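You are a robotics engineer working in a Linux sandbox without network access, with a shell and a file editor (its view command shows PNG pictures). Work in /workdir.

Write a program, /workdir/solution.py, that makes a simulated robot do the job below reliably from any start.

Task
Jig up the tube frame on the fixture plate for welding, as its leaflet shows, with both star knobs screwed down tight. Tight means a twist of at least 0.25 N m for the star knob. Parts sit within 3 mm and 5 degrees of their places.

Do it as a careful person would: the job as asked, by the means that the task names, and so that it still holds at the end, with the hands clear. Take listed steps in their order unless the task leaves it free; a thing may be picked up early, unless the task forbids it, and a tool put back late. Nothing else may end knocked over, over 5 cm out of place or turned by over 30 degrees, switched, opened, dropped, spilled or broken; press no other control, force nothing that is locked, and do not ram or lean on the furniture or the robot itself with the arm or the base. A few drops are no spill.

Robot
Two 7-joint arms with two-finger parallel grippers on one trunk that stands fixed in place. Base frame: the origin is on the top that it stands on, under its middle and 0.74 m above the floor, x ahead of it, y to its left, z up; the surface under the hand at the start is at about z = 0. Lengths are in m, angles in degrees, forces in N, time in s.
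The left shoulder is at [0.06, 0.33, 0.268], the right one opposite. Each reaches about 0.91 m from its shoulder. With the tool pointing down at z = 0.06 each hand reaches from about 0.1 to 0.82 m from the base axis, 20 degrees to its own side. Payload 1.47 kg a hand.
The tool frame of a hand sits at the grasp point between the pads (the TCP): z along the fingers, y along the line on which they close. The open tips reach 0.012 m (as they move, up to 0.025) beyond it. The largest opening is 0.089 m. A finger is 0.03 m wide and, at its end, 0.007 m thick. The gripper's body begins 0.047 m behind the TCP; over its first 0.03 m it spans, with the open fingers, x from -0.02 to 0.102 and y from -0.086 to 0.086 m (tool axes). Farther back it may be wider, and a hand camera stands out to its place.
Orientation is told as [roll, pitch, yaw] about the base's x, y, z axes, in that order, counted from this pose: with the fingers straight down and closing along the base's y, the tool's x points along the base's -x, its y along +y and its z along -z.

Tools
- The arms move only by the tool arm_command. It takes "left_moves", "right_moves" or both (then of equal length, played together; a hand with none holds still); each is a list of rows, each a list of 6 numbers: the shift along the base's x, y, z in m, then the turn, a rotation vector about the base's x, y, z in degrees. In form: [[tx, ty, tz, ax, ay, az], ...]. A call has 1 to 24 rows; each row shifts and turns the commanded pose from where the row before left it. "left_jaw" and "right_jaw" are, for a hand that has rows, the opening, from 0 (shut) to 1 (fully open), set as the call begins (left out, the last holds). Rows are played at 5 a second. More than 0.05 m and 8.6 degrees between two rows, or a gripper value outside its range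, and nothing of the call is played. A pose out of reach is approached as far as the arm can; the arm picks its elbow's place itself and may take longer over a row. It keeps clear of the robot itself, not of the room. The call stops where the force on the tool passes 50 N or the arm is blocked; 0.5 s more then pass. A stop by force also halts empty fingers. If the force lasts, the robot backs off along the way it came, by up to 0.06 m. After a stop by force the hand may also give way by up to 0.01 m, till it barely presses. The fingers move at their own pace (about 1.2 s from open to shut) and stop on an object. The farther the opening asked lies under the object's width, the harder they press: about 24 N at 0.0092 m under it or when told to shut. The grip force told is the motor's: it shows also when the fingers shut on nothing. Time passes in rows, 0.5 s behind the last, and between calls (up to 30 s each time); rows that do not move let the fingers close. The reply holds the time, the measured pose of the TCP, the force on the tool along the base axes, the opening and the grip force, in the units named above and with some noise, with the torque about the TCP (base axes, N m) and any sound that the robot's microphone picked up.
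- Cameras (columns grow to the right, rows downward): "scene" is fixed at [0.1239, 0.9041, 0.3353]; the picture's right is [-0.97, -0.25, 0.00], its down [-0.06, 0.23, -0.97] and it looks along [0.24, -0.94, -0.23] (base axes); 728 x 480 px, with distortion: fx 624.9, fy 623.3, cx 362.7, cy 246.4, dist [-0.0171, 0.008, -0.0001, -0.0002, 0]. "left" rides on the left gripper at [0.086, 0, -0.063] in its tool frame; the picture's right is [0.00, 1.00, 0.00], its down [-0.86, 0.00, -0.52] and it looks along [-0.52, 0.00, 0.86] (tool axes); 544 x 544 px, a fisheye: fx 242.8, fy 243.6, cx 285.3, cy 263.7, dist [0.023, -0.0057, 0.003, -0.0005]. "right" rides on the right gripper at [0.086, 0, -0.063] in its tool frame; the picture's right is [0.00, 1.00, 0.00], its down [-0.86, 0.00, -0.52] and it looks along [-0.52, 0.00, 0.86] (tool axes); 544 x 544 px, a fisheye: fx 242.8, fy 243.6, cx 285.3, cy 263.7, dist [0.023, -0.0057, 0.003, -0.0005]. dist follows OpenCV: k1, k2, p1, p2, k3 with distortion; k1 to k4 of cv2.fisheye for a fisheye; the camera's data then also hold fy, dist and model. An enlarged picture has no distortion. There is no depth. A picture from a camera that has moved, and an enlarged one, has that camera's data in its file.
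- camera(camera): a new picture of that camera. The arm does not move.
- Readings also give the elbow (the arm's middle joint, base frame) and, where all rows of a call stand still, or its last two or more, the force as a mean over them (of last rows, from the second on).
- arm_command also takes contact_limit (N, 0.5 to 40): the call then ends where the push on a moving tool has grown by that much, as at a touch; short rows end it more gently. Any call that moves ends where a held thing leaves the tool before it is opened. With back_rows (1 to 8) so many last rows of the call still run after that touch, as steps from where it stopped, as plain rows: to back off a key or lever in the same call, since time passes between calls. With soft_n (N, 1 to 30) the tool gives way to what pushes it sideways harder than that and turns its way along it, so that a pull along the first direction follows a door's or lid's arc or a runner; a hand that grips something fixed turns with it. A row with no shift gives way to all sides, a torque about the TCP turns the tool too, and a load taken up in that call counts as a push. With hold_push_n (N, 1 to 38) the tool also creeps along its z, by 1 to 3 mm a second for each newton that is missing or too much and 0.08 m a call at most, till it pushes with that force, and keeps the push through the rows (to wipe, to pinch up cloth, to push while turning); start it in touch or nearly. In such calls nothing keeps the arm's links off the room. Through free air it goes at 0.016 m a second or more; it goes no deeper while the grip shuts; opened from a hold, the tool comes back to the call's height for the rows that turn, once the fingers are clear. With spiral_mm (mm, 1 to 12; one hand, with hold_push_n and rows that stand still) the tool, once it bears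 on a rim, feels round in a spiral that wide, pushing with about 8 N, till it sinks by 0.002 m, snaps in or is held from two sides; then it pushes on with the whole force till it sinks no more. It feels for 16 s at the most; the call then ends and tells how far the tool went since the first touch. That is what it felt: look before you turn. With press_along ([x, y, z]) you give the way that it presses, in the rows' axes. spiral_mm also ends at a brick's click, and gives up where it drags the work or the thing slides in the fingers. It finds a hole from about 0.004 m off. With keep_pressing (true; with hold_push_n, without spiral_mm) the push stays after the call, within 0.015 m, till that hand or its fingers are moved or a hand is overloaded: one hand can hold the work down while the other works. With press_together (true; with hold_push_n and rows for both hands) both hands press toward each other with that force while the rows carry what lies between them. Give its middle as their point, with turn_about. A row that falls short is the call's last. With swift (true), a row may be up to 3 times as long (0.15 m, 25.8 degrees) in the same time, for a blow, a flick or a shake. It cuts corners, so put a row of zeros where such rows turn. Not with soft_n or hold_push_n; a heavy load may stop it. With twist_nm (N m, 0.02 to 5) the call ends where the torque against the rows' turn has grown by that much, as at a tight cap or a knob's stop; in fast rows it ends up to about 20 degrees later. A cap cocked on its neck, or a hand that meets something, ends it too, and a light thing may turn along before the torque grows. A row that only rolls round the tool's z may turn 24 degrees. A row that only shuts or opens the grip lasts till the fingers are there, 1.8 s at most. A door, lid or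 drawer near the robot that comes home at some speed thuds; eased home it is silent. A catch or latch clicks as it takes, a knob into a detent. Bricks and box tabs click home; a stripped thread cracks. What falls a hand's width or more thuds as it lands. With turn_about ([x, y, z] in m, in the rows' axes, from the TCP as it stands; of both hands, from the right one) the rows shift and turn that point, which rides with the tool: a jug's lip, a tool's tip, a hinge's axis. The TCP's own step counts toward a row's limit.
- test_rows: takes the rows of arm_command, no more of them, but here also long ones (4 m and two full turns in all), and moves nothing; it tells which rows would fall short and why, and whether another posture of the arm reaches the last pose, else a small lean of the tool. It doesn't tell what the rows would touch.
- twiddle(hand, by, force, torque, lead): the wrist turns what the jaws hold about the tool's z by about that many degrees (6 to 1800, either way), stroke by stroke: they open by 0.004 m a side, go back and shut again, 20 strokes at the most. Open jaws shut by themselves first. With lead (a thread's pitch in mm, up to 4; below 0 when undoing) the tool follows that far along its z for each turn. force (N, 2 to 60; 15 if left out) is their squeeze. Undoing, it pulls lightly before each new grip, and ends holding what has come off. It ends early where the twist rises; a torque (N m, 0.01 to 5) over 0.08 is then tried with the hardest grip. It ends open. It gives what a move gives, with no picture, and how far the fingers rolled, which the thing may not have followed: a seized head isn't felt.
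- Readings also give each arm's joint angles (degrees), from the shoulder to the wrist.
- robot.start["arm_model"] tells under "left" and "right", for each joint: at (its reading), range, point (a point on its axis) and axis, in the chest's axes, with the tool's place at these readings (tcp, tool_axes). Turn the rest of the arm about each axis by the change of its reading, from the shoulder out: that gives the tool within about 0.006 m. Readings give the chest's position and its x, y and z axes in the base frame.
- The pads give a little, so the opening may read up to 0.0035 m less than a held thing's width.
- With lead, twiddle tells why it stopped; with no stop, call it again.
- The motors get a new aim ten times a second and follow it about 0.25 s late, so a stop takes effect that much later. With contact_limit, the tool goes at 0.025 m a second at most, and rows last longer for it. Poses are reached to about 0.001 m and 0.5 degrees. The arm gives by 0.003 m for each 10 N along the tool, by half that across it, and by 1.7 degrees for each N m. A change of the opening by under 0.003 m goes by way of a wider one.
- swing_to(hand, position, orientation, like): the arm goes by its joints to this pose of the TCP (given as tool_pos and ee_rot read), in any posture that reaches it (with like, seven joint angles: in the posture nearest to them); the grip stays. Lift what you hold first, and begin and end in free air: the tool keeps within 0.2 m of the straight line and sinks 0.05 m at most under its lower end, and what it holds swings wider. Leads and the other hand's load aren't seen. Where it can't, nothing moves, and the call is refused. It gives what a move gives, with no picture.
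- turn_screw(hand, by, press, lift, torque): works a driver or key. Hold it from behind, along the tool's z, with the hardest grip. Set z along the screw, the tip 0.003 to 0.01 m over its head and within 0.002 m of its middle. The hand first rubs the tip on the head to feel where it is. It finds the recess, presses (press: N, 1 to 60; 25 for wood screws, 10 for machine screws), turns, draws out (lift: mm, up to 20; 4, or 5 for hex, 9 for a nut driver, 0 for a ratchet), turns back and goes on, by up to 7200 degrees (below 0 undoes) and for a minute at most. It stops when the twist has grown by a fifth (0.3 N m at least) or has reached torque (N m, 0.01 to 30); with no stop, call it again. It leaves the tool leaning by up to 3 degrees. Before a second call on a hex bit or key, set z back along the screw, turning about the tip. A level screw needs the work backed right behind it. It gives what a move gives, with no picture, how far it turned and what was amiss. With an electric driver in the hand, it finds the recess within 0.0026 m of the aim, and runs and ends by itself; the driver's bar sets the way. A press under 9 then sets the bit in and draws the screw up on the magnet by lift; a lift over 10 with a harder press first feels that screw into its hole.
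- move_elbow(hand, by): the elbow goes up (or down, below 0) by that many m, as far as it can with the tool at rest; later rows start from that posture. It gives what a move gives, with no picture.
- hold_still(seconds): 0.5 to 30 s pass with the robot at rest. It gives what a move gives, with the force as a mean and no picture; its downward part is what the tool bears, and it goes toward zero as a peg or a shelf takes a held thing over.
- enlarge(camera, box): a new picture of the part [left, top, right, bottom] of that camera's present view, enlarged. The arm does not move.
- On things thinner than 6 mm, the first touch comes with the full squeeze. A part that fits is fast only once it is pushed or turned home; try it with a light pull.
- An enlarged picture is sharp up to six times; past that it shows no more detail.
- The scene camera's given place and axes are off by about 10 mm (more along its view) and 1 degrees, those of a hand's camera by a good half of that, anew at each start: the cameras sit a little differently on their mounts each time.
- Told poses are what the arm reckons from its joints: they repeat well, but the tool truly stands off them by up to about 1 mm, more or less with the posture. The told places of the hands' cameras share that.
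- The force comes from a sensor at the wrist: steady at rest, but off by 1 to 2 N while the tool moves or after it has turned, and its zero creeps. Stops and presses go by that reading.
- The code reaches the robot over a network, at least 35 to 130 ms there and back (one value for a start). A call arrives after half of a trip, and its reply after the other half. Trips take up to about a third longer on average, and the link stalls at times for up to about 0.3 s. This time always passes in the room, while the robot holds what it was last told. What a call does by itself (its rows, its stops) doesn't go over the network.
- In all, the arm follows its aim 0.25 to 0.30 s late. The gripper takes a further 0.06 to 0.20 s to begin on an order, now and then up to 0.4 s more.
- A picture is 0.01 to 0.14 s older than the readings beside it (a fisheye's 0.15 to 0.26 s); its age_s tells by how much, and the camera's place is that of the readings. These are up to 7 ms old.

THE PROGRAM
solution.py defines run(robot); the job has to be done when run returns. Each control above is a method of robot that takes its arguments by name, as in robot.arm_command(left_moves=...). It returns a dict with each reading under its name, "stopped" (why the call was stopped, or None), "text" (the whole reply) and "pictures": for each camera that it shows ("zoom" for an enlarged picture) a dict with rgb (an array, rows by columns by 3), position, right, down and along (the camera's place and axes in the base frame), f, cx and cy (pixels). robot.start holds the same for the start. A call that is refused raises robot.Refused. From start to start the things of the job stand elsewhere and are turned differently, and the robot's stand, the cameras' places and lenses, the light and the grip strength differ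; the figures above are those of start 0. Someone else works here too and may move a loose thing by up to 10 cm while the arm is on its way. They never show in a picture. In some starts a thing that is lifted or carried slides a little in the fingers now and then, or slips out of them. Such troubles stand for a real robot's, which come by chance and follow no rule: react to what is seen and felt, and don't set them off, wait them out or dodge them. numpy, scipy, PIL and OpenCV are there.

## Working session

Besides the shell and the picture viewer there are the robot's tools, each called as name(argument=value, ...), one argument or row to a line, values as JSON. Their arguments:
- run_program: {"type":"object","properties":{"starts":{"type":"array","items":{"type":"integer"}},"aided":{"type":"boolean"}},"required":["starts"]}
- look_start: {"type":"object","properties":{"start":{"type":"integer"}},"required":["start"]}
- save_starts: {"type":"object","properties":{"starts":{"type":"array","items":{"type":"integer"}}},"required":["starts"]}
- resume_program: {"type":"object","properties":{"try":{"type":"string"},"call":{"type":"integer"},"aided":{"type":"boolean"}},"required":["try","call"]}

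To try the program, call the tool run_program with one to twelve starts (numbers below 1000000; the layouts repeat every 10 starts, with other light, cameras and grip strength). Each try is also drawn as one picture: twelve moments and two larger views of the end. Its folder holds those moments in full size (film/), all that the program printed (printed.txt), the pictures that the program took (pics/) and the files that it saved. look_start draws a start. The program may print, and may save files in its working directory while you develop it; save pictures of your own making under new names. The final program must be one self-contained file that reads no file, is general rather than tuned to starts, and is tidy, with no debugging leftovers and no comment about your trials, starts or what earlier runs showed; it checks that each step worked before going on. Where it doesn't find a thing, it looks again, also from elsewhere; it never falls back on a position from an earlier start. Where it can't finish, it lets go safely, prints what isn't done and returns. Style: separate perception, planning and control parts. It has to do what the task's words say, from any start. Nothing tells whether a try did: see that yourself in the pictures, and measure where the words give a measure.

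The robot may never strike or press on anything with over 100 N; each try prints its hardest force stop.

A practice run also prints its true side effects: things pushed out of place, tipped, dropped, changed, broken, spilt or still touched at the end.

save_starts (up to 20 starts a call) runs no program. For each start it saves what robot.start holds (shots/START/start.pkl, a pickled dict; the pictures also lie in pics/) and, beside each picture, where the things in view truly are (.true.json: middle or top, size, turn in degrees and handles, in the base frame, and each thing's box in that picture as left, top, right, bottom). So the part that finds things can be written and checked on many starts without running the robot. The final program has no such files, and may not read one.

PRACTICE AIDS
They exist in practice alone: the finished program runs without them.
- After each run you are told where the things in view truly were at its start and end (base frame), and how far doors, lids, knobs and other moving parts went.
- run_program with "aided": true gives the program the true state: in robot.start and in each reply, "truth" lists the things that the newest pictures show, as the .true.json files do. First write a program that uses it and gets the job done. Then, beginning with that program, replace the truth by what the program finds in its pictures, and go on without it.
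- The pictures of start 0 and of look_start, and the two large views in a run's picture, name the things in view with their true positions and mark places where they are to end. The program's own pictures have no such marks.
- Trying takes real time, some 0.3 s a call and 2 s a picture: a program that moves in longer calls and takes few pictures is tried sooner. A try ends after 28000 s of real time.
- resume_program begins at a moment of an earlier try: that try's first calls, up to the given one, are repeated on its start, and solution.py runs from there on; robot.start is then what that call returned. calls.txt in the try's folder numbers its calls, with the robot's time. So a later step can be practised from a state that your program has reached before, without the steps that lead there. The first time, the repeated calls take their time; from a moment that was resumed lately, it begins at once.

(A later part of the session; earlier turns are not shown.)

```bash
cd /workdir && wc -l src/* && cat src/a_model.py src/b_perception.py
```

```text
  252 src/a_model.py
  360 src/b_perception.py
  166 src/c_planning.py
  117 src/d_control.py
  226 src/e_job.py
   65 src/z_dev.py
 1186 total
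"""Jig up the tube frame on the fixture plate, in the order of its leaflet.

Lengths are in metres and angles in degrees. A "pose" is a 4 x 4 matrix; a hand's
"stance" is [x, y, z, roll, pitch, yaw] with the yaw counted on past a full turn.
"""
import copy
import itertools
from dataclasses import dataclass, field

import cv2
import numpy as np
from scipy.ndimage import minimum_filter1d
from scipy.optimize import least_squares
from scipy.spatial.transform import Rotation

# ======================================================================================
# Geometry
# ======================================================================================

FINGERS_DOWN = np.diag([-1.0, 1.0, -1.0, 1.0])


def make_pose(x=0.0, y=0.0, z=0.0, roll=0.0, pitch=0.0, yaw=0.0):
    pose = np.eye(4)
    pose[:3, :3] = Rotation.from_euler("xyz", [roll, pitch, yaw], degrees=True).as_matrix()
    pose[:3, 3] = x, y, z
    return pose


def small_pose(step):
    """The pose of a shift (m) and a rotation vector (rad)."""
    pose = np.eye(4)
    pose[:3, :3] = cv2.Rodrigues(np.asarray(step[3:6], float))[0]
    pose[:3, 3] = step[:3]
    return pose


def apply(pose, points):
    return np.asarray(points) @ pose[:3, :3].T + pose[:3, 3]


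def inverse(pose):
    return np.linalg.inv(pose)


def wrap(angle, period=360.0):
    return (angle + period / 2) % period - period / 2


def yaw_of(pose):
    return np.degrees(np.arctan2(pose[1, 0], pose[0, 0]))


def tilt_of(pose):
    return np.degrees(np.arccos(np.clip(pose[2, 2], -1, 1)))


def tool_pose(stance):
    return make_pose(*stance) @ FINGERS_DOWN


def stance_of(pose, near_yaw):
    angles = Rotation.from_matrix((pose @ FINGERS_DOWN)[:3, :3]).as_euler("xyz", degrees=True)
    angles[2] = near_yaw + wrap(angles[2] - near_yaw)
    return np.r_[pose[:3, 3], angles]


def raised(stance, by):
    return stance + np.r_[0, 0, by, 0, 0, 0]


def circle(radius, corners=32):
    angles = np.arange(corners) * 2 * np.pi / corners
    return radius * np.c_[np.cos(angles), np.sin(angles)]


def rectangle(length, width):
    return np.array([[-1, -1], [1, -1], [1, 1], [-1, 1]]) * [length / 2, width / 2]


def walk_outline(outline, spacing):
    """Points along an anticlockwise outline, with the outward normal and the side's number there.

    An outline of many corners counts as having four sides.
    """
    points, normals, sides = [], [], []
    for side, (a, b) in enumerate(zip(outline, np.roll(outline, -1, axis=0))):
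        length = np.linalg.norm(b - a)
        count = max(1, round(length / spacing))
        points += [a + (b - a) * (k + 0.5) / count for k in range(count)]
        normals += [(b - a)[::-1] * [1, -1] / length] * count
        sides += [side if len(outline) < 8 else 4 * side // len(outline)] * count
    return np.array(points), np.array(normals), np.array(sides)


def cover(outline, z, spacing=0.003):
    """Points that cover a level outline and its inside."""
    steps = [np.arange(low, high, spacing) for low, high in zip(outline.min(0), outline.max(0))]
    inside = [spot for spot in itertools.product(*steps) if cv2.pointPolygonTest(np.float32(outline), spot, False) > 0]
    spots = np.vstack([outline, walk_outline(outline, spacing)[0], *inside])
    return np.c_[spots, np.full(len(spots), z)]


def rim(outline, z, spacing, slope, side=None):
    """Edge samples of a level outline: rows of point, tangent, normal of the face that shows it, side.

    `slope` is that face's. A side of -1 marks an edge that may help a fit but need not be found.
    """
    points, normals, sides = walk_outline(outline, spacing)
    zero = np.zeros(len(points))
    faces = np.c_[normals * np.sin(np.radians(slope)), zero + np.cos(np.radians(slope))]
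    return np.c_[points, zero + z, -normals[:, 1], normals[:, 0], zero, faces, sides if side is None else zero + side]


# ======================================================================================
# The kit: its parts, and their places as the leaflet shows them
# ======================================================================================


@dataclass(eq=False)
class Kind:
    """A kind of part. Its origin is the middle of its top face; jaws close along its y."""
    name: str
    outline: np.ndarray      # of the body, seen from above
    height: float            # of the body
    turns: int               # how many turns about z look alike; 0 for a round part
    colour: str
    grip_depth: float        # how far below its top the finger tips take it
    entry: float             # how far above its place it may first touch the jig
    bore: np.ndarray = None  # outline of the hole in its top face
    shank: float = 0.0       # length of the shank under the body
    face: np.ndarray = None  # the outline that stands out on top, if not the body's
    edges: np.ndarray = field(init=False)
    cloud: np.ndarray = field(init=False)

    def __post_init__(self):
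        spacing = 0.004 if self.radius > 0.05 else 0.002
        if self.face is None:
            self.face = self.outline
        rims = [rim(self.face, 0, spacing, 0), rim(self.outline, -self.height, spacing, 90, -1)]
        if self.bore is not None:
            rims.append(rim(self.bore, 0, spacing, 0, 8))
        if self.shank:
            rims.append(rim(circle(SHANK_RADIUS - 0.001, 20), -self.length, spacing, 90, -1))
            rims.append(rim(self.outline, -0.0025, spacing, 45, 8))
        self.edges = np.vstack(rims)
        self.cloud = np.vstack([cover(self.outline, 0), cover(self.outline, -self.height)])

    @property
    def radius(self):
        return np.linalg.norm(self.outline, axis=1).max()

    @property
    def width(self):
        return np.ptp(self.outline[:, 1])

    @property
    def length(self):
        """From its top to its lowest point."""
        return self.height + self.shank


def mitred(length):
    half = length / 2
    return np.array([[-half, -0.01], [half, -0.01], [half - 0.02, 0.01], [0.02 - half, 0.01]])


def star(radius):
    """A seven-lobed outline with one tip on its y axis."""
    return circle(radius, 28)[:, ::-1] * [-1, 1] * np.tile([1, 0.903, 0.805, 0.903], 7)[:, None]


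SHANK_RADIUS = 0.0078
PIN = Kind("stop pin", circle(0.0125), 0.0273, 0, "yellow", 0.021, 0.018, shank=0.018, face=circle(0.008))
LONG_TUBE = Kind("long tube", mitred(0.223), 0.020, 1, "steel", 0.017, 0.025)
SHORT_TUBE = Kind("short tube", mitred(0.173), 0.020, 1, "steel", 0.017, 0.025)
GUSSET = Kind("corner gusset", np.array([[-31.1, -15.9], [31.1, -15.9], [36, -11], [9.1, 15.9],
                                         [-9.1, 15.9], [-36, -11]]) / 1000, 0.008, 1, "steel", 0.007, 0.020)
BAR = Kind("clamp bar", rectangle(0.172, 0.025), 0.012, 2, "red", 0.010, 0.025, bore=circle(0.0055, 20))
WASHER = Kind("clamp washer", circle(0.012), 0.004, 0, "steel", 0.004, 0.013,
              bore=circle(0.006, 20), face=circle(0.0115))
KNOB = Kind("star knob", star(0.02), 0.020, 7, "black", 0.015, 0.009, bore=star(0.00595), face=star(0.0195))
KINDS = (PIN, LONG_TUBE, SHORT_TUBE, GUSSET, BAR, WASHER, KNOB)

# The plate's origin is the middle of its top face; its y runs through both studs.
PLATE_OUTLINE = rectangle(0.25, 0.30)
PLATE_HEIGHT = 0.034
HOLES = np.array([[x, y, 0] for x in np.linspace(-0.1, 0.1, 5) for y in np.linspace(-0.125, 0.125, 6)])
HOLE_RADIUS = 0.008
RINGS = np.array([[0, 0.125], [0.1, 0.075], [-0.1, 0.075], [0.1, -0.075], [-0.1, -0.075], [0, -0.125]])
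RING_RADIUS = 0.015
STUDS = np.array([[0, 0.05], [0, -0.05]])
STUD_HEIGHT = 0.045
THREAD_PITCH_MM = 1.5
PLATE_EDGES = np.vstack([rim(circle(HOLE_RADIUS, 16) + hole[:2], 0, 1, 0, 0) for hole in HOLES]
                        + [rim(circle(RING_RADIUS, 32) + ring, 0, 1, 0, 0) for ring in RINGS])


@dataclass(eq=False)
class Part:
    kind: Kind
    pose: np.ndarray

    @property
    def cloud(self):
        return apply(self.pose, self.kind.cloud)

    @property
    def screen(self):
        """The box that it fills."""
        return self.pose, (self.kind.cloud.min(0), self.kind.cloud.max(0))


def leaflet_places():
    """Every part at its place in the plate's frame, in the leaflet's order."""
    ends = (make_pose(), make_pose(yaw=180))
    corner = make_pose(0.0675, -0.0925, GUSSET.height, yaw=-135)
    on_studs = ((BAR, 0.032), (WASHER, 0.036), (KNOB, 0.056))
    return ([Part(PIN, make_pose(*ring, PIN.height)) for ring in RINGS]
            + [Part(LONG_TUBE, end @ make_pose(-0.0775, 0, LONG_TUBE.height, yaw=-90)) for end in ends]
            + [Part(SHORT_TUBE, end @ make_pose(0, -0.1025, SHORT_TUBE.height)) for end in ends]
            + [Part(GUSSET, end @ corner @ make_pose(y=-0.0249)) for end in ends]
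            + [Part(kind, make_pose(*stud, z)) for kind, z in on_studs for stud in STUDS])


# ======================================================================================
# The robot's hand
# ======================================================================================

FULL_OPENING = 0.0887


def finger_reach(opening):
    """How far the finger tips stand beyond the TCP; the fingers swing on links."""
    return np.sqrt(0.055 ** 2 - (opening / 2 - 0.009) ** 2) - 0.030


def hand_boxes(opening):
    """The gripper as boxes (low corner, high corner) in its tool frame."""
    tip, pad = finger_reach(opening), opening / 2
    finger = [((-0.0155, pad, tip - 0.043), (0.0155, pad + 0.007, tip)),
              ((-0.008, pad + 0.007, tip - 0.043), (0.008, pad + 0.013, tip - 0.008)),
              ((-0.015, pad, tip - 0.055), (0.015, pad + 0.020, tip - 0.043)),
              ((-0.015, pad, tip - 0.070), (0.015, pad + 0.034, tip - 0.055)),
              ((-0.015, 0.0, -0.090), (0.015, pad + 0.047, tip - 0.070))]
    mirrored = [((a[0], -b[1], a[2]), (b[0], -a[1], b[2])) for a, b in finger]
    body = [((-0.028, -0.052, -0.150), (0.028, 0.052, -0.047))]
    return np.array(finger + mirrored + body)


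CAMERA_BOXES = np.array([((0.060, -0.020, -0.110), (0.105, 0.020, -0.047)),
                         ((-0.060, -0.020, -0.150), (-0.028, 0.020, -0.075))])


# ======================================================================================
# Perception
# ======================================================================================

LENS_HALF_ANGLE = 63.0


def camera_pose(picture):
    axes = np.array([picture["right"], picture["down"], picture["along"]], float).T
    pose = np.eye(4)
    pose[:3, :3] = Rotation.from_matrix(axes).as_matrix()
    pose[:3, 3] = picture["position"]
    return pose


def to_pixels(lens, points):
    """Project points given in the camera's frame."""
    x, y, z = points[..., 0], points[..., 1], points[..., 2]
    if lens.get("model") == "fisheye":
        off_axis = np.hypot(x, y) + 1e-12
        angle = np.arctan2(off_axis, z)
        scale = angle * np.polyval([*lens["dist"][::-1], 1.0], angle ** 2) / off_axis
    else:
        scale = 1 / np.maximum(z, 1e-6)
    return np.stack([lens["cx"] - 0.5 + lens["f"] * scale * x,
                     lens["cy"] - 0.5 + lens.get("fy", lens["f"]) * scale * y], -1)


class View:
    """A picture from a hand's camera, with the camera's place and the boxes that screen its view."""

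    def __init__(self, picture, camera, tool, opening):
        self.lens = {key: value for key, value in picture.items() if key != "rgb"}
        self.image = np.asarray(picture["rgb"], np.float32)
        self.camera = camera
        self.screens = [(tool, box) for box in hand_boxes(opening)]
        smooth = cv2.GaussianBlur(self.image, (0, 0), 0.8)
        slopes = np.linalg.norm(np.gradient(smooth, axis=0), axis=2)[self.image.max(2) > 25]
        self.faint_edge = max(2.0, 2.5 * float(np.percentile(slopes, 40)))

    def behind(self, screens):
        """The same view, known to be screened by more boxes."""
        view = copy.copy(self)
        view.screens = self.screens + screens
        return view

    def project(self, points):
        return to_pixels(self.lens, apply(inverse(self.camera), points))

    def colours(self, pixels):
        pixels = pixels.astype(np.float32)
        return cv2.remap(self.image, pixels[..., 0], pixels[..., 1], cv2.INTER_CUBIC,
                         borderMode=cv2.BORDER_REPLICATE)

    def shows(self, points):
        """Which points lie in the picture and not behind a screen."""
        local = apply(inverse(self.camera), points)
        pixels = to_pixels(self.lens, local)
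        rows, columns = self.image.shape[:2]
        inside = np.all((pixels > 3) & (pixels < [columns - 4, rows - 4]), axis=-1)
        inside &= local[..., 2] > np.linalg.norm(local, axis=-1) * np.cos(np.radians(LENS_HALF_ANGLE))
        for pose, (low, high) in self.screens:
            eye = (self.camera[:3, 3] - pose[:3, 3]) @ pose[:3, :3]
            per_ray = 1 / ((points - self.camera[:3, 3]) @ pose[:3, :3] + 1e-12)
            a, b = (low - 0.001 - eye) * per_ray, (high + 0.001 - eye) * per_ray
            enter, leave = np.minimum(a, b).max(-1), np.maximum(a, b).min(-1)
            inside &= ~((enter < leave) & (enter < 1) & (leave > 0))
        return inside

    def from_above(self, centre, reach, z, cell):
        """The level plane at z as a map (rows along y, columns along x): points, colours, validity."""
        steps = np.arange(-round(reach / cell), round(reach / cell) + 1) * cell
        x, y = np.meshgrid(centre[0] + steps, centre[1] + steps)
        points = np.stack([x, y, np.full_like(x, z)], -1)
        coarse = self.shows(points[::3, ::3]).astype(np.uint8)
        valid = cv2.resize(cv2.erode(coarse, np.ones((3, 3))), x.shape, interpolation=cv2.INTER_NEAREST)
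        return points, self.colours(self.project(points)), valid > 0

    def pixels_per_metre(self, point):
        return self.lens["f"] / np.linalg.norm(point - self.camera[:3, 3])


def measure_edges(view, edges, pose, window):
    """Find the picture's edge near each visible edge sample, within `window` pixels.

    Returns the samples, the pixels found, the edges' normals and their strengths.
    """
    points = apply(pose, edges[:, :3])
    to_eye = view.camera[:3, 3] - points
    facing = np.sum(edges[:, 6:9] @ pose[:3, :3].T * to_eye, 1) / np.linalg.norm(to_eye, axis=1)
    keep = (facing > 0.2) & view.shows(points)
    edges, points = edges[keep], points[keep]
    if not len(points):
        return edges, np.zeros((0, 2)), np.zeros((0, 2)), np.zeros(0)
    pixels = view.project(points)
    along = view.project(points + 1e-4 * edges[:, 3:6] @ pose[:3, :3].T) - pixels
    along /= np.linalg.norm(along, axis=1, keepdims=True) + 1e-12
    across = along[:, ::-1] * [1, -1]
    offsets = np.arange(-np.ceil(window) - 2, np.ceil(window) + 2.1, 0.5)
    line = pixels[:, None] + offsets[:, None] * across[:, None]
    profile = sum(view.colours(line + shift * along[:, None]) for shift in (-1, 0, 1)) / 3
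    profile = cv2.GaussianBlur(profile, (7, 1), 1.2, borderType=cv2.BORDER_REPLICATE)
    slope = np.linalg.norm(np.gradient(profile, 0.5, axis=1), axis=2)
    before, here, after = slope[:, :-2], slope[:, 1:-1], slope[:, 2:]
    offsets = offsets[1:-1]
    merit = np.sqrt(here) * np.exp(-(offsets / window) ** 2) * ((here >= before) & (here >= after))
    best = (np.arange(len(points)), merit.argmax(1))
    bend = np.minimum(before[best] - 2 * here[best] + after[best], -1e-6)
    offset = offsets[best[1]] + 0.5 * np.clip((before[best] - after[best]) / (2 * bend), -1, 1)
    return edges, pixels + offset[:, None] * across, across, here[best] * (merit[best] > 0)


@dataclass
class Fit:
    pose: np.ndarray
    support: float = 0.0  # mean share of each side that the pictures bear out
    weakest: float = 0.0  # that share for the worst side
    sides: float = 0.0    # share of the sides that are in view
    views: int = 0        # pictures that bear most of it out

    @property
    def sound(self):
        return self.support > 0.8 and self.weakest > 0.45 and self.sides > 0.7


def fit_edges(views, edges, pose, freedom, slack=0.003):
    """Move a model from `pose`, at most about `slack` off, onto the pictures' edges.

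    `freedom` is the spread allowed in each of the model's own shifts (m) and turns (degrees).
    """
    spread = np.r_[freedom[:3], np.radians(freedom[3:])]
    step = np.zeros(6)

    def misses(step, found):
        moved = pose @ small_pose(step * spread)
        return np.concatenate([np.sum((view.project(apply(moved, samples[:, :3])) - pixels) * normals, 1)
                               for view, (samples, pixels, normals, _) in zip(views, found)])

    for narrowing in (1.0, 0.7, 0.45, 0.25, 0.1, 0.0, 0.0):
        moved = pose @ small_pose(step * spread)
        scales = [view.pixels_per_metre(moved[:3, 3]) for view in views]
        floors = [max(1.0, 0.0003 * scale) for scale in scales]
        windows = [max(1.8 * floor, narrowing * slack * scale) for floor, scale in zip(floors, scales)]
        found = [measure_edges(view, edges, moved, window) for view, window in zip(views, windows)]
        counts = [len(each[0]) for each in found]
        sides = np.concatenate([each[0][:, 9] for each in found])
        if np.sum(sides >= 0) < 8:
            return Fit(moved)
        clear = np.concatenate([each[3] / view.faint_edge for view, each in zip(views, found)])
        trust = np.clip(clear / 2, 0, 1) ** 2 * np.where(sides < 0, 0.3, 1.0)
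        soft = np.repeat(windows, counts) / 3.5
        miss = misses(step, found)
        slopes = np.stack([(misses(step + 1e-3 * unit, found) - miss) / 1e-3 for unit in np.eye(6)], 1)
        change = np.zeros(6)
        for _ in range(4):
            weight = trust / (soft ** 2 + (miss + slopes @ change) ** 2)
            change = np.linalg.solve(slopes.T * weight @ slopes + np.eye(6), -slopes.T @ (weight * miss) - step)
        step = step + change
    borne_out = (np.abs(miss + slopes @ change) < np.repeat(floors, counts)) & (clear > 1)
    all_sides = np.unique(edges[edges[:, 9] >= 0, 9])
    shares = [borne_out[sides == side].mean() for side in all_sides if np.sum(sides == side) > 2] or [0.0]
    owners = np.repeat(np.arange(len(views)), counts)
    agreeing = sum(np.sum(borne_out & (owners == k) & (sides >= 0)) > 0.5 * np.sum(edges[:, 9] >= 0)
                   for k in range(len(views)))
    return Fit(pose @ small_pose(step * spread), np.mean(shares), min(shares), len(shares) / len(all_sides), agreeing)


def refit(views, edges, pose, freedom, tries=16):
    """Like fit_edges, but from other starts as well where the first leaves doubt."""
    best, chance = fit_edges(views, edges, pose, freedom), np.random.default_rng(0)
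    for _ in range(tries):
        if best.support > 0.94:
            break
        step = chance.normal(size=6) * np.r_[freedom[:3], np.radians(freedom[3:])]
        fit = fit_edges(views, edges, pose @ small_pose(step), freedom)
        if fit.support * fit.sides > best.support * best.sides + 0.03:
            best = fit
    return best


def is_colour(name, colours):
    red, green, blue = np.moveaxis(colours, -1, 0) + 1
    if name == "steel":
        return (blue > 0.78 * red) & (blue > 70) & (green < 1.25 * red)
    if name == "red":
        return green < 0.55 * red
    if name == "yellow":
        return (np.minimum(red, green) - blue > 0.44 * np.maximum(red, green)) & (green > 60)
    if name == "paper":
        return (blue > 0.74 * np.maximum(red, green)) & (green > 90)
    return (blue > 0.75 * red) & (green < 1.2 * red) & (green < 100)


def match_outlines(view, outlines, colour, yaws, centre, reach, z, cell, most):
    """Level poses at which the outlines run along edges and enclose the colour, best first."""
    points, colours, valid = view.from_above(centre, reach, z, cell)
    along_y, along_x = np.gradient(cv2.GaussianBlur(colours, (0, 0), 0.7), axis=(0, 1))
    xx, yy, xy = np.sum(along_x ** 2, 2), np.sum(along_y ** 2, 2), np.sum(along_x * along_y, 2)
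    maps = [cv2.GaussianBlur(part * valid / (xx + yy + 16), (0, 0), 0.7) for part in (xx - yy, 2 * xy)]
    maps.append(np.float32(is_colour(colour, colours) & valid))
    spots, normals, sides = (np.concatenate(part) for part in zip(*(walk_outline(o, 1.5 * cell) for o in outlines)))
    weights = np.bincount(sides)[sides] ** -0.6
    weights /= weights.sum()
    inner = (spots - 0.003 * normals)[::2]
    margin, size = int(np.linalg.norm(spots, axis=1).max() / cell) + 3, len(valid)
    maps = [np.pad(each, margin) for each in maps]

    def gather(image, places, factors):
        total = np.zeros((size, size), np.float32)
        for (i, j), factor in zip(np.rint(places / cell).astype(int) + margin, factors):
            cv2.scaleAdd(image[j:j + size, i:i + size], factor, total, dst=total)
        return total

    best, best_yaw = np.zeros((size, size), np.float32), np.zeros((size, size))
    for yaw in yaws:
        turn = make_pose(yaw=yaw)[:2, :2].T
        twice = 2 * (np.arctan2(normals[:, 1], normals[:, 0]) + np.radians(yaw))
        score = gather(maps[0], spots @ turn, weights * np.cos(twice))
        score += gather(maps[1], spots @ turn, weights * np.sin(twice))
        score *= gather(maps[2], inner @ turn, np.full(len(inner), 1 / len(inner)))
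        best_yaw[score > best] = yaw
        best = np.maximum(best, score)
    poses = []
    while len(poses) < most and best.max() > 0.25:
        j, i = np.unravel_index(best.argmax(), best.shape)
        poses.append(make_pose(*points[j, i], yaw=best_yaw[j, i]))
        covered = np.float32(0.7 * spots @ poses[-1][:2, :2].T / cell + [i, j])
        cv2.fillConvexPoly(best, np.rint(cv2.convexHull(covered)).astype(np.int32), 0)
    return poses


def find_plate(view, near=None):
    """The plate's pose in one picture, by its rings and holes, or None."""
    centre, reach, yaws = (0.35, 0.0), 0.45, np.arange(-90, 90, 2.0)
    if near is not None:
        centre, reach, yaws = near[:2, 3], 0.2, yaw_of(near) + np.arange(-4, 4.1, 1.0)
    rings = [circle(RING_RADIUS, 16) + ring for ring in RINGS]
    for pose in match_outlines(view, rings, "yellow", yaws, centre, reach, PLATE_HEIGHT, 0.004, 3):
        for slack in (0.008, 0.003):
            fit = fit_edges([view], PLATE_EDGES, pose, (0.02, 0.02, 0.02, 3, 3, 5), slack)
            pose = fit.pose
        if fit.support > 0.6 and fit.views:
            return pose
    return None


def calibrate(views, plates):
    """From several views of the plate: the camera's true pose in its told one, and the plate's."""
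    holes = [apply(plate, HOLES) for plate in plates]
    shown = [view.shows(points) for view, points in zip(views, holes)]
    pixels = [view.project(points[keep]) for view, points, keep in zip(views, holes, shown)]

    def misses(guess):
        error, plate = small_pose(guess[:6]), make_pose(*guess[6:9], yaw=np.degrees(guess[9]))
        return np.concatenate([
            (to_pixels(view.lens, apply(inverse(view.camera @ error) @ plate, HOLES[keep])) - seen).ravel()
            for view, keep, seen in zip(views, shown, pixels)])

    guess = np.r_[np.zeros(6), plates[0][:3, 3], np.radians(yaw_of(plates[0]))]
    result = least_squares(misses, guess, x_scale=0.001)
    plate = make_pose(*result.x[6:9], yaw=np.degrees(result.x[9]))
    return small_pose(result.x[:6]), plate, np.sqrt(np.mean(result.fun ** 2))


def find_leaflet_feet(views, plate):
    """Rows of (x, y): where the free table beyond the plate ends at the foot of a leaflet."""
    ends = []
    for view in views:
        points, colours, valid = view.from_above(plate[:2, 3], 0.6, 0.0, 0.005)
        beyond = np.abs(points[0, :, 0] - plate[0, 3] - 0.27) < 0.13
        paper = cv2.morphologyEx(np.uint8(is_colour("paper", colours)), cv2.MORPH_OPEN, np.ones((5, 1))) > 0
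        free = np.cumprod((valid & ~paper)[:, beyond], axis=1).sum(1)
        ends.append(points[0, beyond, 0][0] + 0.005 * (free - 1))
    return np.c_[minimum_filter1d(np.max(ends, axis=0), 3), points[:, 0, 1]]


def has_colour(view, kind, pose):
    """Whether the top face at this pose has the kind's colour."""
    points, normals, _ = walk_outline(kind.face, 0.003)
    points = apply(pose, np.c_[points - 0.003 * normals, np.zeros(len(points))])
    points = points[view.shows(points)]
    return len(points) > 0 and is_colour(kind.colour, view.colours(view.project(points)[None])).mean() > 0.6


# Freedoms of a fit: shifts along, then turns about, the thing's own axes.
ANY_HEIGHT = (0.01, 0.01, 0.01, 0.01, 0.01, 10)
AT_REST = (0.003, 0.003, 0.0003, 0.01, 0.01, 2)
IN_HAND = (0.004, 0.001, 0.002, 0.3, 2, 0.5)
RECKONING = (0.001, 0.001, 0.001, 0.2, 0.2, 0.2)


def along_sight(view, pose, z):
    """The pose moved along the camera's line of sight to the height z."""
    eye, moved = view.camera[:3, 3], pose.copy()
    moved[:3, 3] = eye + (pose[:3, 3] - eye) * (z - eye[2]) / (pose[2, 3] - eye[2])
    return moved


def propose_parts(view, kind, centre, reach, z, most):
    """Rough poses of upright parts of a kind with their tops near the height z."""
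    cell = 0.003 if kind.radius > 0.05 else 0.0015
    yaws = np.arange(0, 360 / kind.turns, np.degrees(1.5 * cell / kind.radius)) if kind.turns else [0.0]
    return match_outlines(view, [kind.face], kind.colour, yaws, centre, reach, z, cell, most)


def find_upright_pins(views, centre, reach):
    """Pins by their yellow caps, where two views agree on a cap's place and size."""
    rays, cell, z = [], 0.001, 0.05
    for number, view in enumerate(views):
        points, colours, valid = view.from_above(centre, reach, z, cell)
        for blob in cv2.findContours(np.uint8(is_colour("yellow", colours) & valid), cv2.RETR_EXTERNAL,
                                     cv2.CHAIN_APPROX_NONE)[0]:
            (i, j), radius = cv2.minEnclosingCircle(blob)
            if 5 < radius < 11 and cv2.contourArea(blob) > 0.6 * np.pi * radius ** 2:
                eye = view.camera[:3, 3]
                rays.append((number, eye, points[0, 0] + [i * cell, j * cell, 0] - eye, radius * cell))
    caps = []
    for (a, eye_a, ray_a, size_a), (b, eye_b, ray_b, size_b) in itertools.combinations(rays, 2):
        spans = np.linalg.lstsq(np.c_[ray_a, -ray_b], eye_b - eye_a, rcond=None)[0]
        ends = np.array([eye_a + spans[0] * ray_a, eye_b + spans[1] * ray_b])
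        sized = np.all(np.abs(spans * [size_a, size_b] - 0.0073) < 0.0015)
        if a != b and sized and np.linalg.norm(ends[0] - ends[1]) < 0.002 and 0.04 < ends[0, 2] < 0.085:
            caps.append(ends.mean(0))
    found = []
    while caps:
        same = np.linalg.norm(np.array(caps) - caps[0], axis=1) < 0.008
        found.append(Fit(make_pose(*np.mean(np.array(caps)[same], axis=0)), 1.0, 1.0, 1.0, 2))
        caps = [cap for cap, taken in zip(caps, same) if not taken]
    return found


def find_parts(views, kind, centre, reach, floors):
    """Upright parts of a kind within `reach` of `centre`; two views or more fix their heights."""
    if kind is PIN:
        return find_upright_pins(views, centre, reach)
    found = []
    for view, floor in itertools.product(views, floors):
        for rough in propose_parts(view, kind, centre, reach, floor + kind.height, 8):
            if any(np.linalg.norm(along_sight(view, rough, f.pose[2, 3])[:2, 3] - f.pose[:2, 3]) < 0.012 for f in found):
                continue
            first = fit_edges([view], kind.edges, rough, ANY_HEIGHT, 0.004)
            if first.support < 0.7:
                continue
            for shift in (0, 0.006, -0.006, 0.012, -0.012):
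                fit = fit_edges(views, kind.edges, along_sight(view, first.pose, rough[2, 3] + shift), ANY_HEIGHT)
                if fit.sound and fit.views > 1 and has_colour(view, kind, fit.pose):
                    found.append(fit)
                    break
    return found


def distinct(parts_and_fits):
    """Of findings that share a spot, keep the best."""
    kept = []
    for part, _ in sorted(parts_and_fits, key=lambda pair: -pair[1].support - pair[1].weakest):
        if not any(np.linalg.norm(other.cloud - part.pose[:3, 3], axis=1).min() < 0.004 for other in kept):
            kept.append(part)
    return kept
```

```bash
cd /workdir && cat src/c_planning.py src/d_control.py
```

```text
# ======================================================================================
# Planning
# ======================================================================================

YAW_RANGE = {"left": (-50, 300), "right": (-300, 50)}
ARM_FEET = ((0.06, 0.33), (0.06, -0.33))
FINGER_GAP = 0.003       # beside a part, as the fingers come down
RELEASE_GAP = 0.002      # beside a part, as they let go
GUSSET_SETBACK = 0.017   # a gusset is set down this far short of its corner, which has no room for a finger
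TRAVEL_HEIGHT = 0.103    # of the lowest point of the hand and its load


@dataclass
class Transfer:
    """A way to move a part: the tool's pose in the part's frame, and where to take and put it."""
    grasp: np.ndarray
    take: np.ndarray
    put: np.ndarray


def fixed_obstacles(plate, leaflet_feet):
    """Points on the plate with its studs, on the arms' feet, on the leaning leaflets and behind them."""
    studs = [cover(circle(radius) + stud, z) for stud in STUDS
             for radius, z in ((0.0081, 0.005), (0.005, 0.015), (0.005, 0.03), (0.005, STUD_HEIGHT))]
    clouds = [apply(plate, np.vstack([cover(PLATE_OUTLINE, 0, 0.005), *studs]))]
    back = leaflet_feet[:, 0].max()
    for z in np.arange(0.003, 0.26, 0.008):
        clouds += [np.c_[circle(0.063, 48) + foot, np.full(48, z)] for foot in ARM_FEET]
        clouds.append(np.c_[np.minimum(leaflet_feet[:, 0] + 0.72 * z, back), leaflet_feet[:, 1],
                            np.full(len(leaflet_feet), z)])
    return np.vstack(clouds)


def clearance(tool, opening, obstacles):
    """The hand's gap to the obstacles, leaving aside those that the finger tips stay above."""
    tips = apply(tool, [[x, 0, finger_reach(opening)] for x in (-0.0155, 0.0155)])[:, 2].min()
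    near = obstacles[np.linalg.norm(obstacles - apply(tool, [0.02, 0, -0.09]), axis=1) < 0.16]
    local, gap = apply(inverse(tool), near), 0.02
    for low, high in np.vstack([hand_boxes(opening), CAMERA_BOXES]):
        lowest = apply(tool, list(itertools.product(*zip(low, high))))[:, 2].min()
        finger = high[2] > 0
        points = local[near[:, 2] > (tips if finger else lowest - 0.02)]
        beyond = np.maximum(low - points, points - high)
        gaps = np.linalg.norm(np.maximum(beyond, 0), axis=1) + np.minimum(beyond.max(1), 0)
        gap = gaps.min(initial=gap if finger else min(gap, lowest))
    return gap


def crowding(tool, opening, obstacles):
    return (max(0.0, 0.008 - clearance(tool, opening, obstacles)) / 0.001) ** 2


def opening_for(kind, tool, obstacles):
    """An opening that shares the room beside a part between both faces of the fingers."""
    room = FINGER_GAP + clearance(tool, kind.width + 2 * FINGER_GAP, obstacles)
    return kind.width + 2 * np.clip(room / 2, 0.0018, FINGER_GAP)


def alike(part):
    """The poses in which a part looks the same."""
    count = part.kind.turns or 12
    return [part.pose @ make_pose(yaw=360 * k / count) for k in range(count)]


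def grasps(kind):
    """Poses of the tool in a part's frame, each with what it costs in steadiness."""
    long = kind.radius > 0.05
    shifts = (0, 0.018, -0.018, 0.036, -0.036, 0.05, -0.05) if long else (0,)
    leans = (0, 12, -12, 24, -24, 36, -36) if long else (0,)
    middle = (kind.outline[:, 1].min() + kind.outline[:, 1].max()) / 2
    for shift, lean, turn in itertools.product(shifts, leans, (0, 180) if kind.turns % 2 else (0,)):
        depth = kind.grip_depth - 0.0155 * abs(np.sin(np.radians(lean)))
        tips = make_pose(shift, middle, -depth, pitch=lean, yaw=turn)
        yield tips @ make_pose(z=finger_reach(kind.width)) @ FINGERS_DOWN, 200 * abs(shift) + 0.8 * abs(lean)


def stances_for(tool, side):
    """The stances that give a tool pose within the wrist's range."""
    low, high = YAW_RANGE[side]
    stance = stance_of(tool, (low + high) / 2)
    return [stance] if low <= stance[5] <= high else []


def plan_transfers(part, place, obstacles, side, yaw):
    """Ways to move a part to its place, best first."""
    kind, options = part.kind, []
    for grasp, cost in grasps(kind):
        takes, puts = ([(crowding(pose @ grasp, kind.width + 2 * gap, obstacles), stance)
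                        for pose in alike(where) for stance in stances_for(pose @ grasp, side)]
                       for where, gap in ((part, FINGER_GAP), (place, RELEASE_GAP)))
        for (take_cost, take), (put_cost, put) in itertools.product(takes, puts):
            turning = 0.02 * (abs(take[5] - yaw) + abs(put[5] - take[5]))
            if kind is KNOB:  # leave the wrist room to start the thread
                turning += 0.2 * (YAW_RANGE[side][1] - put[5])
            options.append((cost + take_cost + put_cost + turning, Transfer(grasp, take, put)))
    return [transfer for _, transfer in sorted(options, key=lambda option: option[0])]


def plan_gusset_push(gusset, place, obstacles, side, yaw):
    """Ways to push a gusset home with shut fingers, best first: (first stance, last stance)."""
    behind, options = GUSSET.outline[:, 1].min() - 0.007, []
    for across, turn in itertools.product((-0.009, -0.006, 0.006, 0.009), (0, 180)):
        z = finger_reach(0) - GUSSET.grip_depth + 0.001
        first = gusset.pose @ make_pose(across, behind - 0.003, z, yaw=turn) @ FINGERS_DOWN
        last = place.pose @ make_pose(across, behind + 0.004, z, yaw=turn) @ FINGERS_DOWN
        options += [(crowding(first, 0, obstacles) + 0.02 * abs(stance[5] - yaw), stance, stance_of(last, stance[5]))
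                    for stance in stances_for(first, side)]
    return [option[1:] for option in sorted(options, key=lambda option: option[0])]


def descent(kind, goal, place):
    """Stances that lower a part to its goal in short legs; a tube keeps off the pins till the last."""
    legs = [raised(goal, kind.entry + height) for height in (0.009, 0.0065, 0.004, 0.0015)]
    if kind in (LONG_TUBE, SHORT_TUBE):
        legs += [raised(goal, height) for height in (0.0215, 0.012, 0.003)]
        legs = [leg + np.r_[place.pose[:3, 1] * 0.0003, 0, 0, 0] for leg in legs]
        return legs + [raised(goal, -0.001) - np.r_[place.pose[:3, 1] * 0.0003, 0, 0, 0]]
    return legs + [raised(goal, -0.001)]


def aloft(stance, load=0.0):
    """The stance at travelling height, with a load that hangs this far below the finger tips."""
    return raised(stance, TRAVEL_HEIGHT + finger_reach(0.02) + load - stance[2])


def route(start, end):
    """The way of an empty hand: up to travelling height, across, and down."""
    return [aloft(stance) for stance in (start, end) if stance[2] < aloft(stance)[2] - 0.003] + [end]


def carrying_route(kind, take, put):
    """The way of a loaded hand; it turns near the plate, where a long part has room to swing."""
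    start, end = (aloft(stance, kind.length - kind.grip_depth) for stance in (take, put))
    return [start, np.r_[(start[:3] + end[:3]) / 2, start[3:]], end, raised(put, kind.entry + 0.013)]


def calibration_stances(plate, side):
    """Stances whose cameras see the whole plate from different sides and slants."""
    sign = 1 if side == "left" else -1
    stances = []
    for pitch, yaw in ((25, 0), (0, 90), (25, 90), (0, 180)):
        offset = make_pose(yaw=sign * yaw)[:3, 0] * (0.045 - 0.0015 * pitch)
        stances.append(np.r_[plate[:3, 3] + offset + [0, 0, 0.16], 0, pitch, sign * yaw])
    return stances


def survey_stances(plate, side):
    """Stances that look over the table on one side of the plate."""
    sign = 1 if side == "left" else -1
    x, y = plate[:2, 3]
    return [np.array([x + dx, y + sign * dy, 0.2, 0, 0, 0])
            for dx, dy in ((-0.03, 0.17), (0.14, 0.17), (0.14, 0.32), (0.0, 0.34))]


def rest_stance(plate, side):
    sign = 1 if side == "left" else -1
    return np.array([0.36, plate[1, 3] + sign * 0.4, 0.28, 0, 0, 0])


def misplacement(part, pose):
    """How far a pose is from a part's: in metres, and in degrees of turn or tilt."""
    offset = inverse(part.pose) @ pose
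    turn = abs(wrap(yaw_of(offset), 360 / part.kind.turns)) if part.kind in (LONG_TUBE, SHORT_TUBE, GUSSET, BAR) else 0
    return np.linalg.norm(offset[:3, 3]), max(turn, tilt_of(offset))


# ======================================================================================
# Control
# ======================================================================================

STILL = [0.0] * 6
MOST_ROWS = 24


class Mishap(Exception):
    """A step did not go as planned."""


class Arm:
    """One arm with its hand and camera. Its stances are told in the frame that both arms share."""

    def __init__(self, robot, side):
        self.robot, self.side = robot, side
        self.reply = robot.start
        self.frame = np.eye(4)      # the shared frame, as this arm reckons it
        self.yaw = self.reading("ee_rot")[2]
        self.mount = inverse(self.tool) @ camera_pose(robot.start["pictures"][side])
        self.mount_error = np.eye(4)
        self.lens = robot.start["pictures"][side]

    def reading(self, name):
        return np.asarray(self.reply[f"{self.side}_{name}"], float)

    @property
    def tool(self):
        return inverse(self.frame) @ tool_pose(np.r_[self.reading("tool_pos"), self.reading("ee_rot")])

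    @property
    def stance(self):
        return stance_of(self.tool, self.yaw)

    @property
    def opening(self):
        return float(self.reading("opening"))

    def waypoints(self, stances, step, turn):
        """The way from the present stance through the given ones, cut into short steps."""
        way = [self.stance]
        for stance in stances:
            change = stance - way[-1]
            count = int(max(np.linalg.norm(change[:3]) / step, np.linalg.norm(change[3:]) / turn)) + 1
            way += list(np.linspace(way[-1], stance, count + 1)[1:])
        return way

    def rows(self, way):
        poses = [self.frame @ tool_pose(stance) for stance in way]
        return [np.r_[b[:3, 3] - a[:3, 3], Rotation.from_matrix(b[:3, :3] @ a[:3, :3].T).as_rotvec(degrees=True)].tolist()
                for a, b in zip(poses, poses[1:])]

    def command(self, rows, opening=None, **options):
        """Play rows; returns why they were stopped, if they were."""
        if opening is not None:
            options[f"{self.side}_jaw"] = float(np.clip(opening / FULL_OPENING, 0, 1))
        self.reply = self.robot.arm_command(**{f"{self.side}_moves": rows}, **options)
        return self.reply["stopped"]

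    def can_reach(self, *stances):
        rows = self.rows(self.waypoints(stances, 1.0, 90))
        return f"{self.side} hand would fall short" not in self.robot.test_rows(**{f"{self.side}_moves": rows})

    def follow(self, stances, step, rest=0, opening=None, **options):
        """Go through the stances and stand for `rest` rows; returns why that was stopped, if it was."""
        way = self.waypoints(stances, step, 8.0)
        way += [way[-1]] * rest
        for first in range(0, len(way) - 1, MOST_ROWS):
            leg = way[first:first + MOST_ROWS + 1]
            stopped = self.command(self.rows(leg), None if first else opening, **options)
            self.yaw = (min(stance[5] for stance in leg) + max(stance[5] for stance in leg)) / 2
            self.yaw = self.stance[5]
            if stopped:
                return stopped
        return None

    def move(self, *stances, step=0.04, rest=0, opening=None):
        """Go through free air."""
        stopped = self.follow(stances, step, rest, opening)
        if stopped or np.linalg.norm(self.stance[:3] - stances[-1][:3]) > 0.01:
            log("MOVE", S(self.stance), S(stances[-1]), self.reading("contact_force"), self.reading("joint angles"))
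            raise Mishap(f"the {self.side} arm did not get through: {stopped}")

    def feel(self, *stances, force=5.0):
        """Go slowly, making up at each stance for the arm's lag; returns whether a touch ended it."""
        return any(self.follow([stance], 0.005, contact_limit=force) for stance in stances)

    def travel(self, stance, opening=None, rest=0):
        """Take the empty hand up to travelling height, across, and to the stance."""
        self.move(*route(self.stance, stance), opening=opening, rest=rest)

    def grip(self, opening):
        self.command([STILL], opening)

    def twiddle(self, twist):
        """Screw on what the jaws hold, for a while; returns whether it came tight."""
        self.reply = self.robot.twiddle(hand=self.side, by=1800, lead=THREAD_PITCH_MM, torque=twist)
        return "torque asked" in (self.reply["stopped"] or "")

    def view(self, picture):
        return View(picture, inverse(self.frame) @ camera_pose(picture) @ self.mount_error, self.tool, self.opening)

    def look(self):
        return self.view(self.robot.camera(camera=self.side)["pictures"][self.side])

    def look_at(self, point, radius):
        """A picture of what lies within the radius of a point, enlarged where that is small."""
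        local = apply(inverse(self.tool @ self.mount @ self.mount_error), point)
        half = max(45.0, self.lens["f"] * radius / np.linalg.norm(local))
        column, row = to_pixels(self.lens, local)
        box = [round(float(edge)) for edge in (column - half, row - half, column + half, row + half)]
        if half > 130 or min(box) < 0 or max(box) > len(self.lens["rgb"]):
            return self.look()
        return self.view(self.robot.enlarge(camera=self.side, box=box)["pictures"]["zoom"])
```

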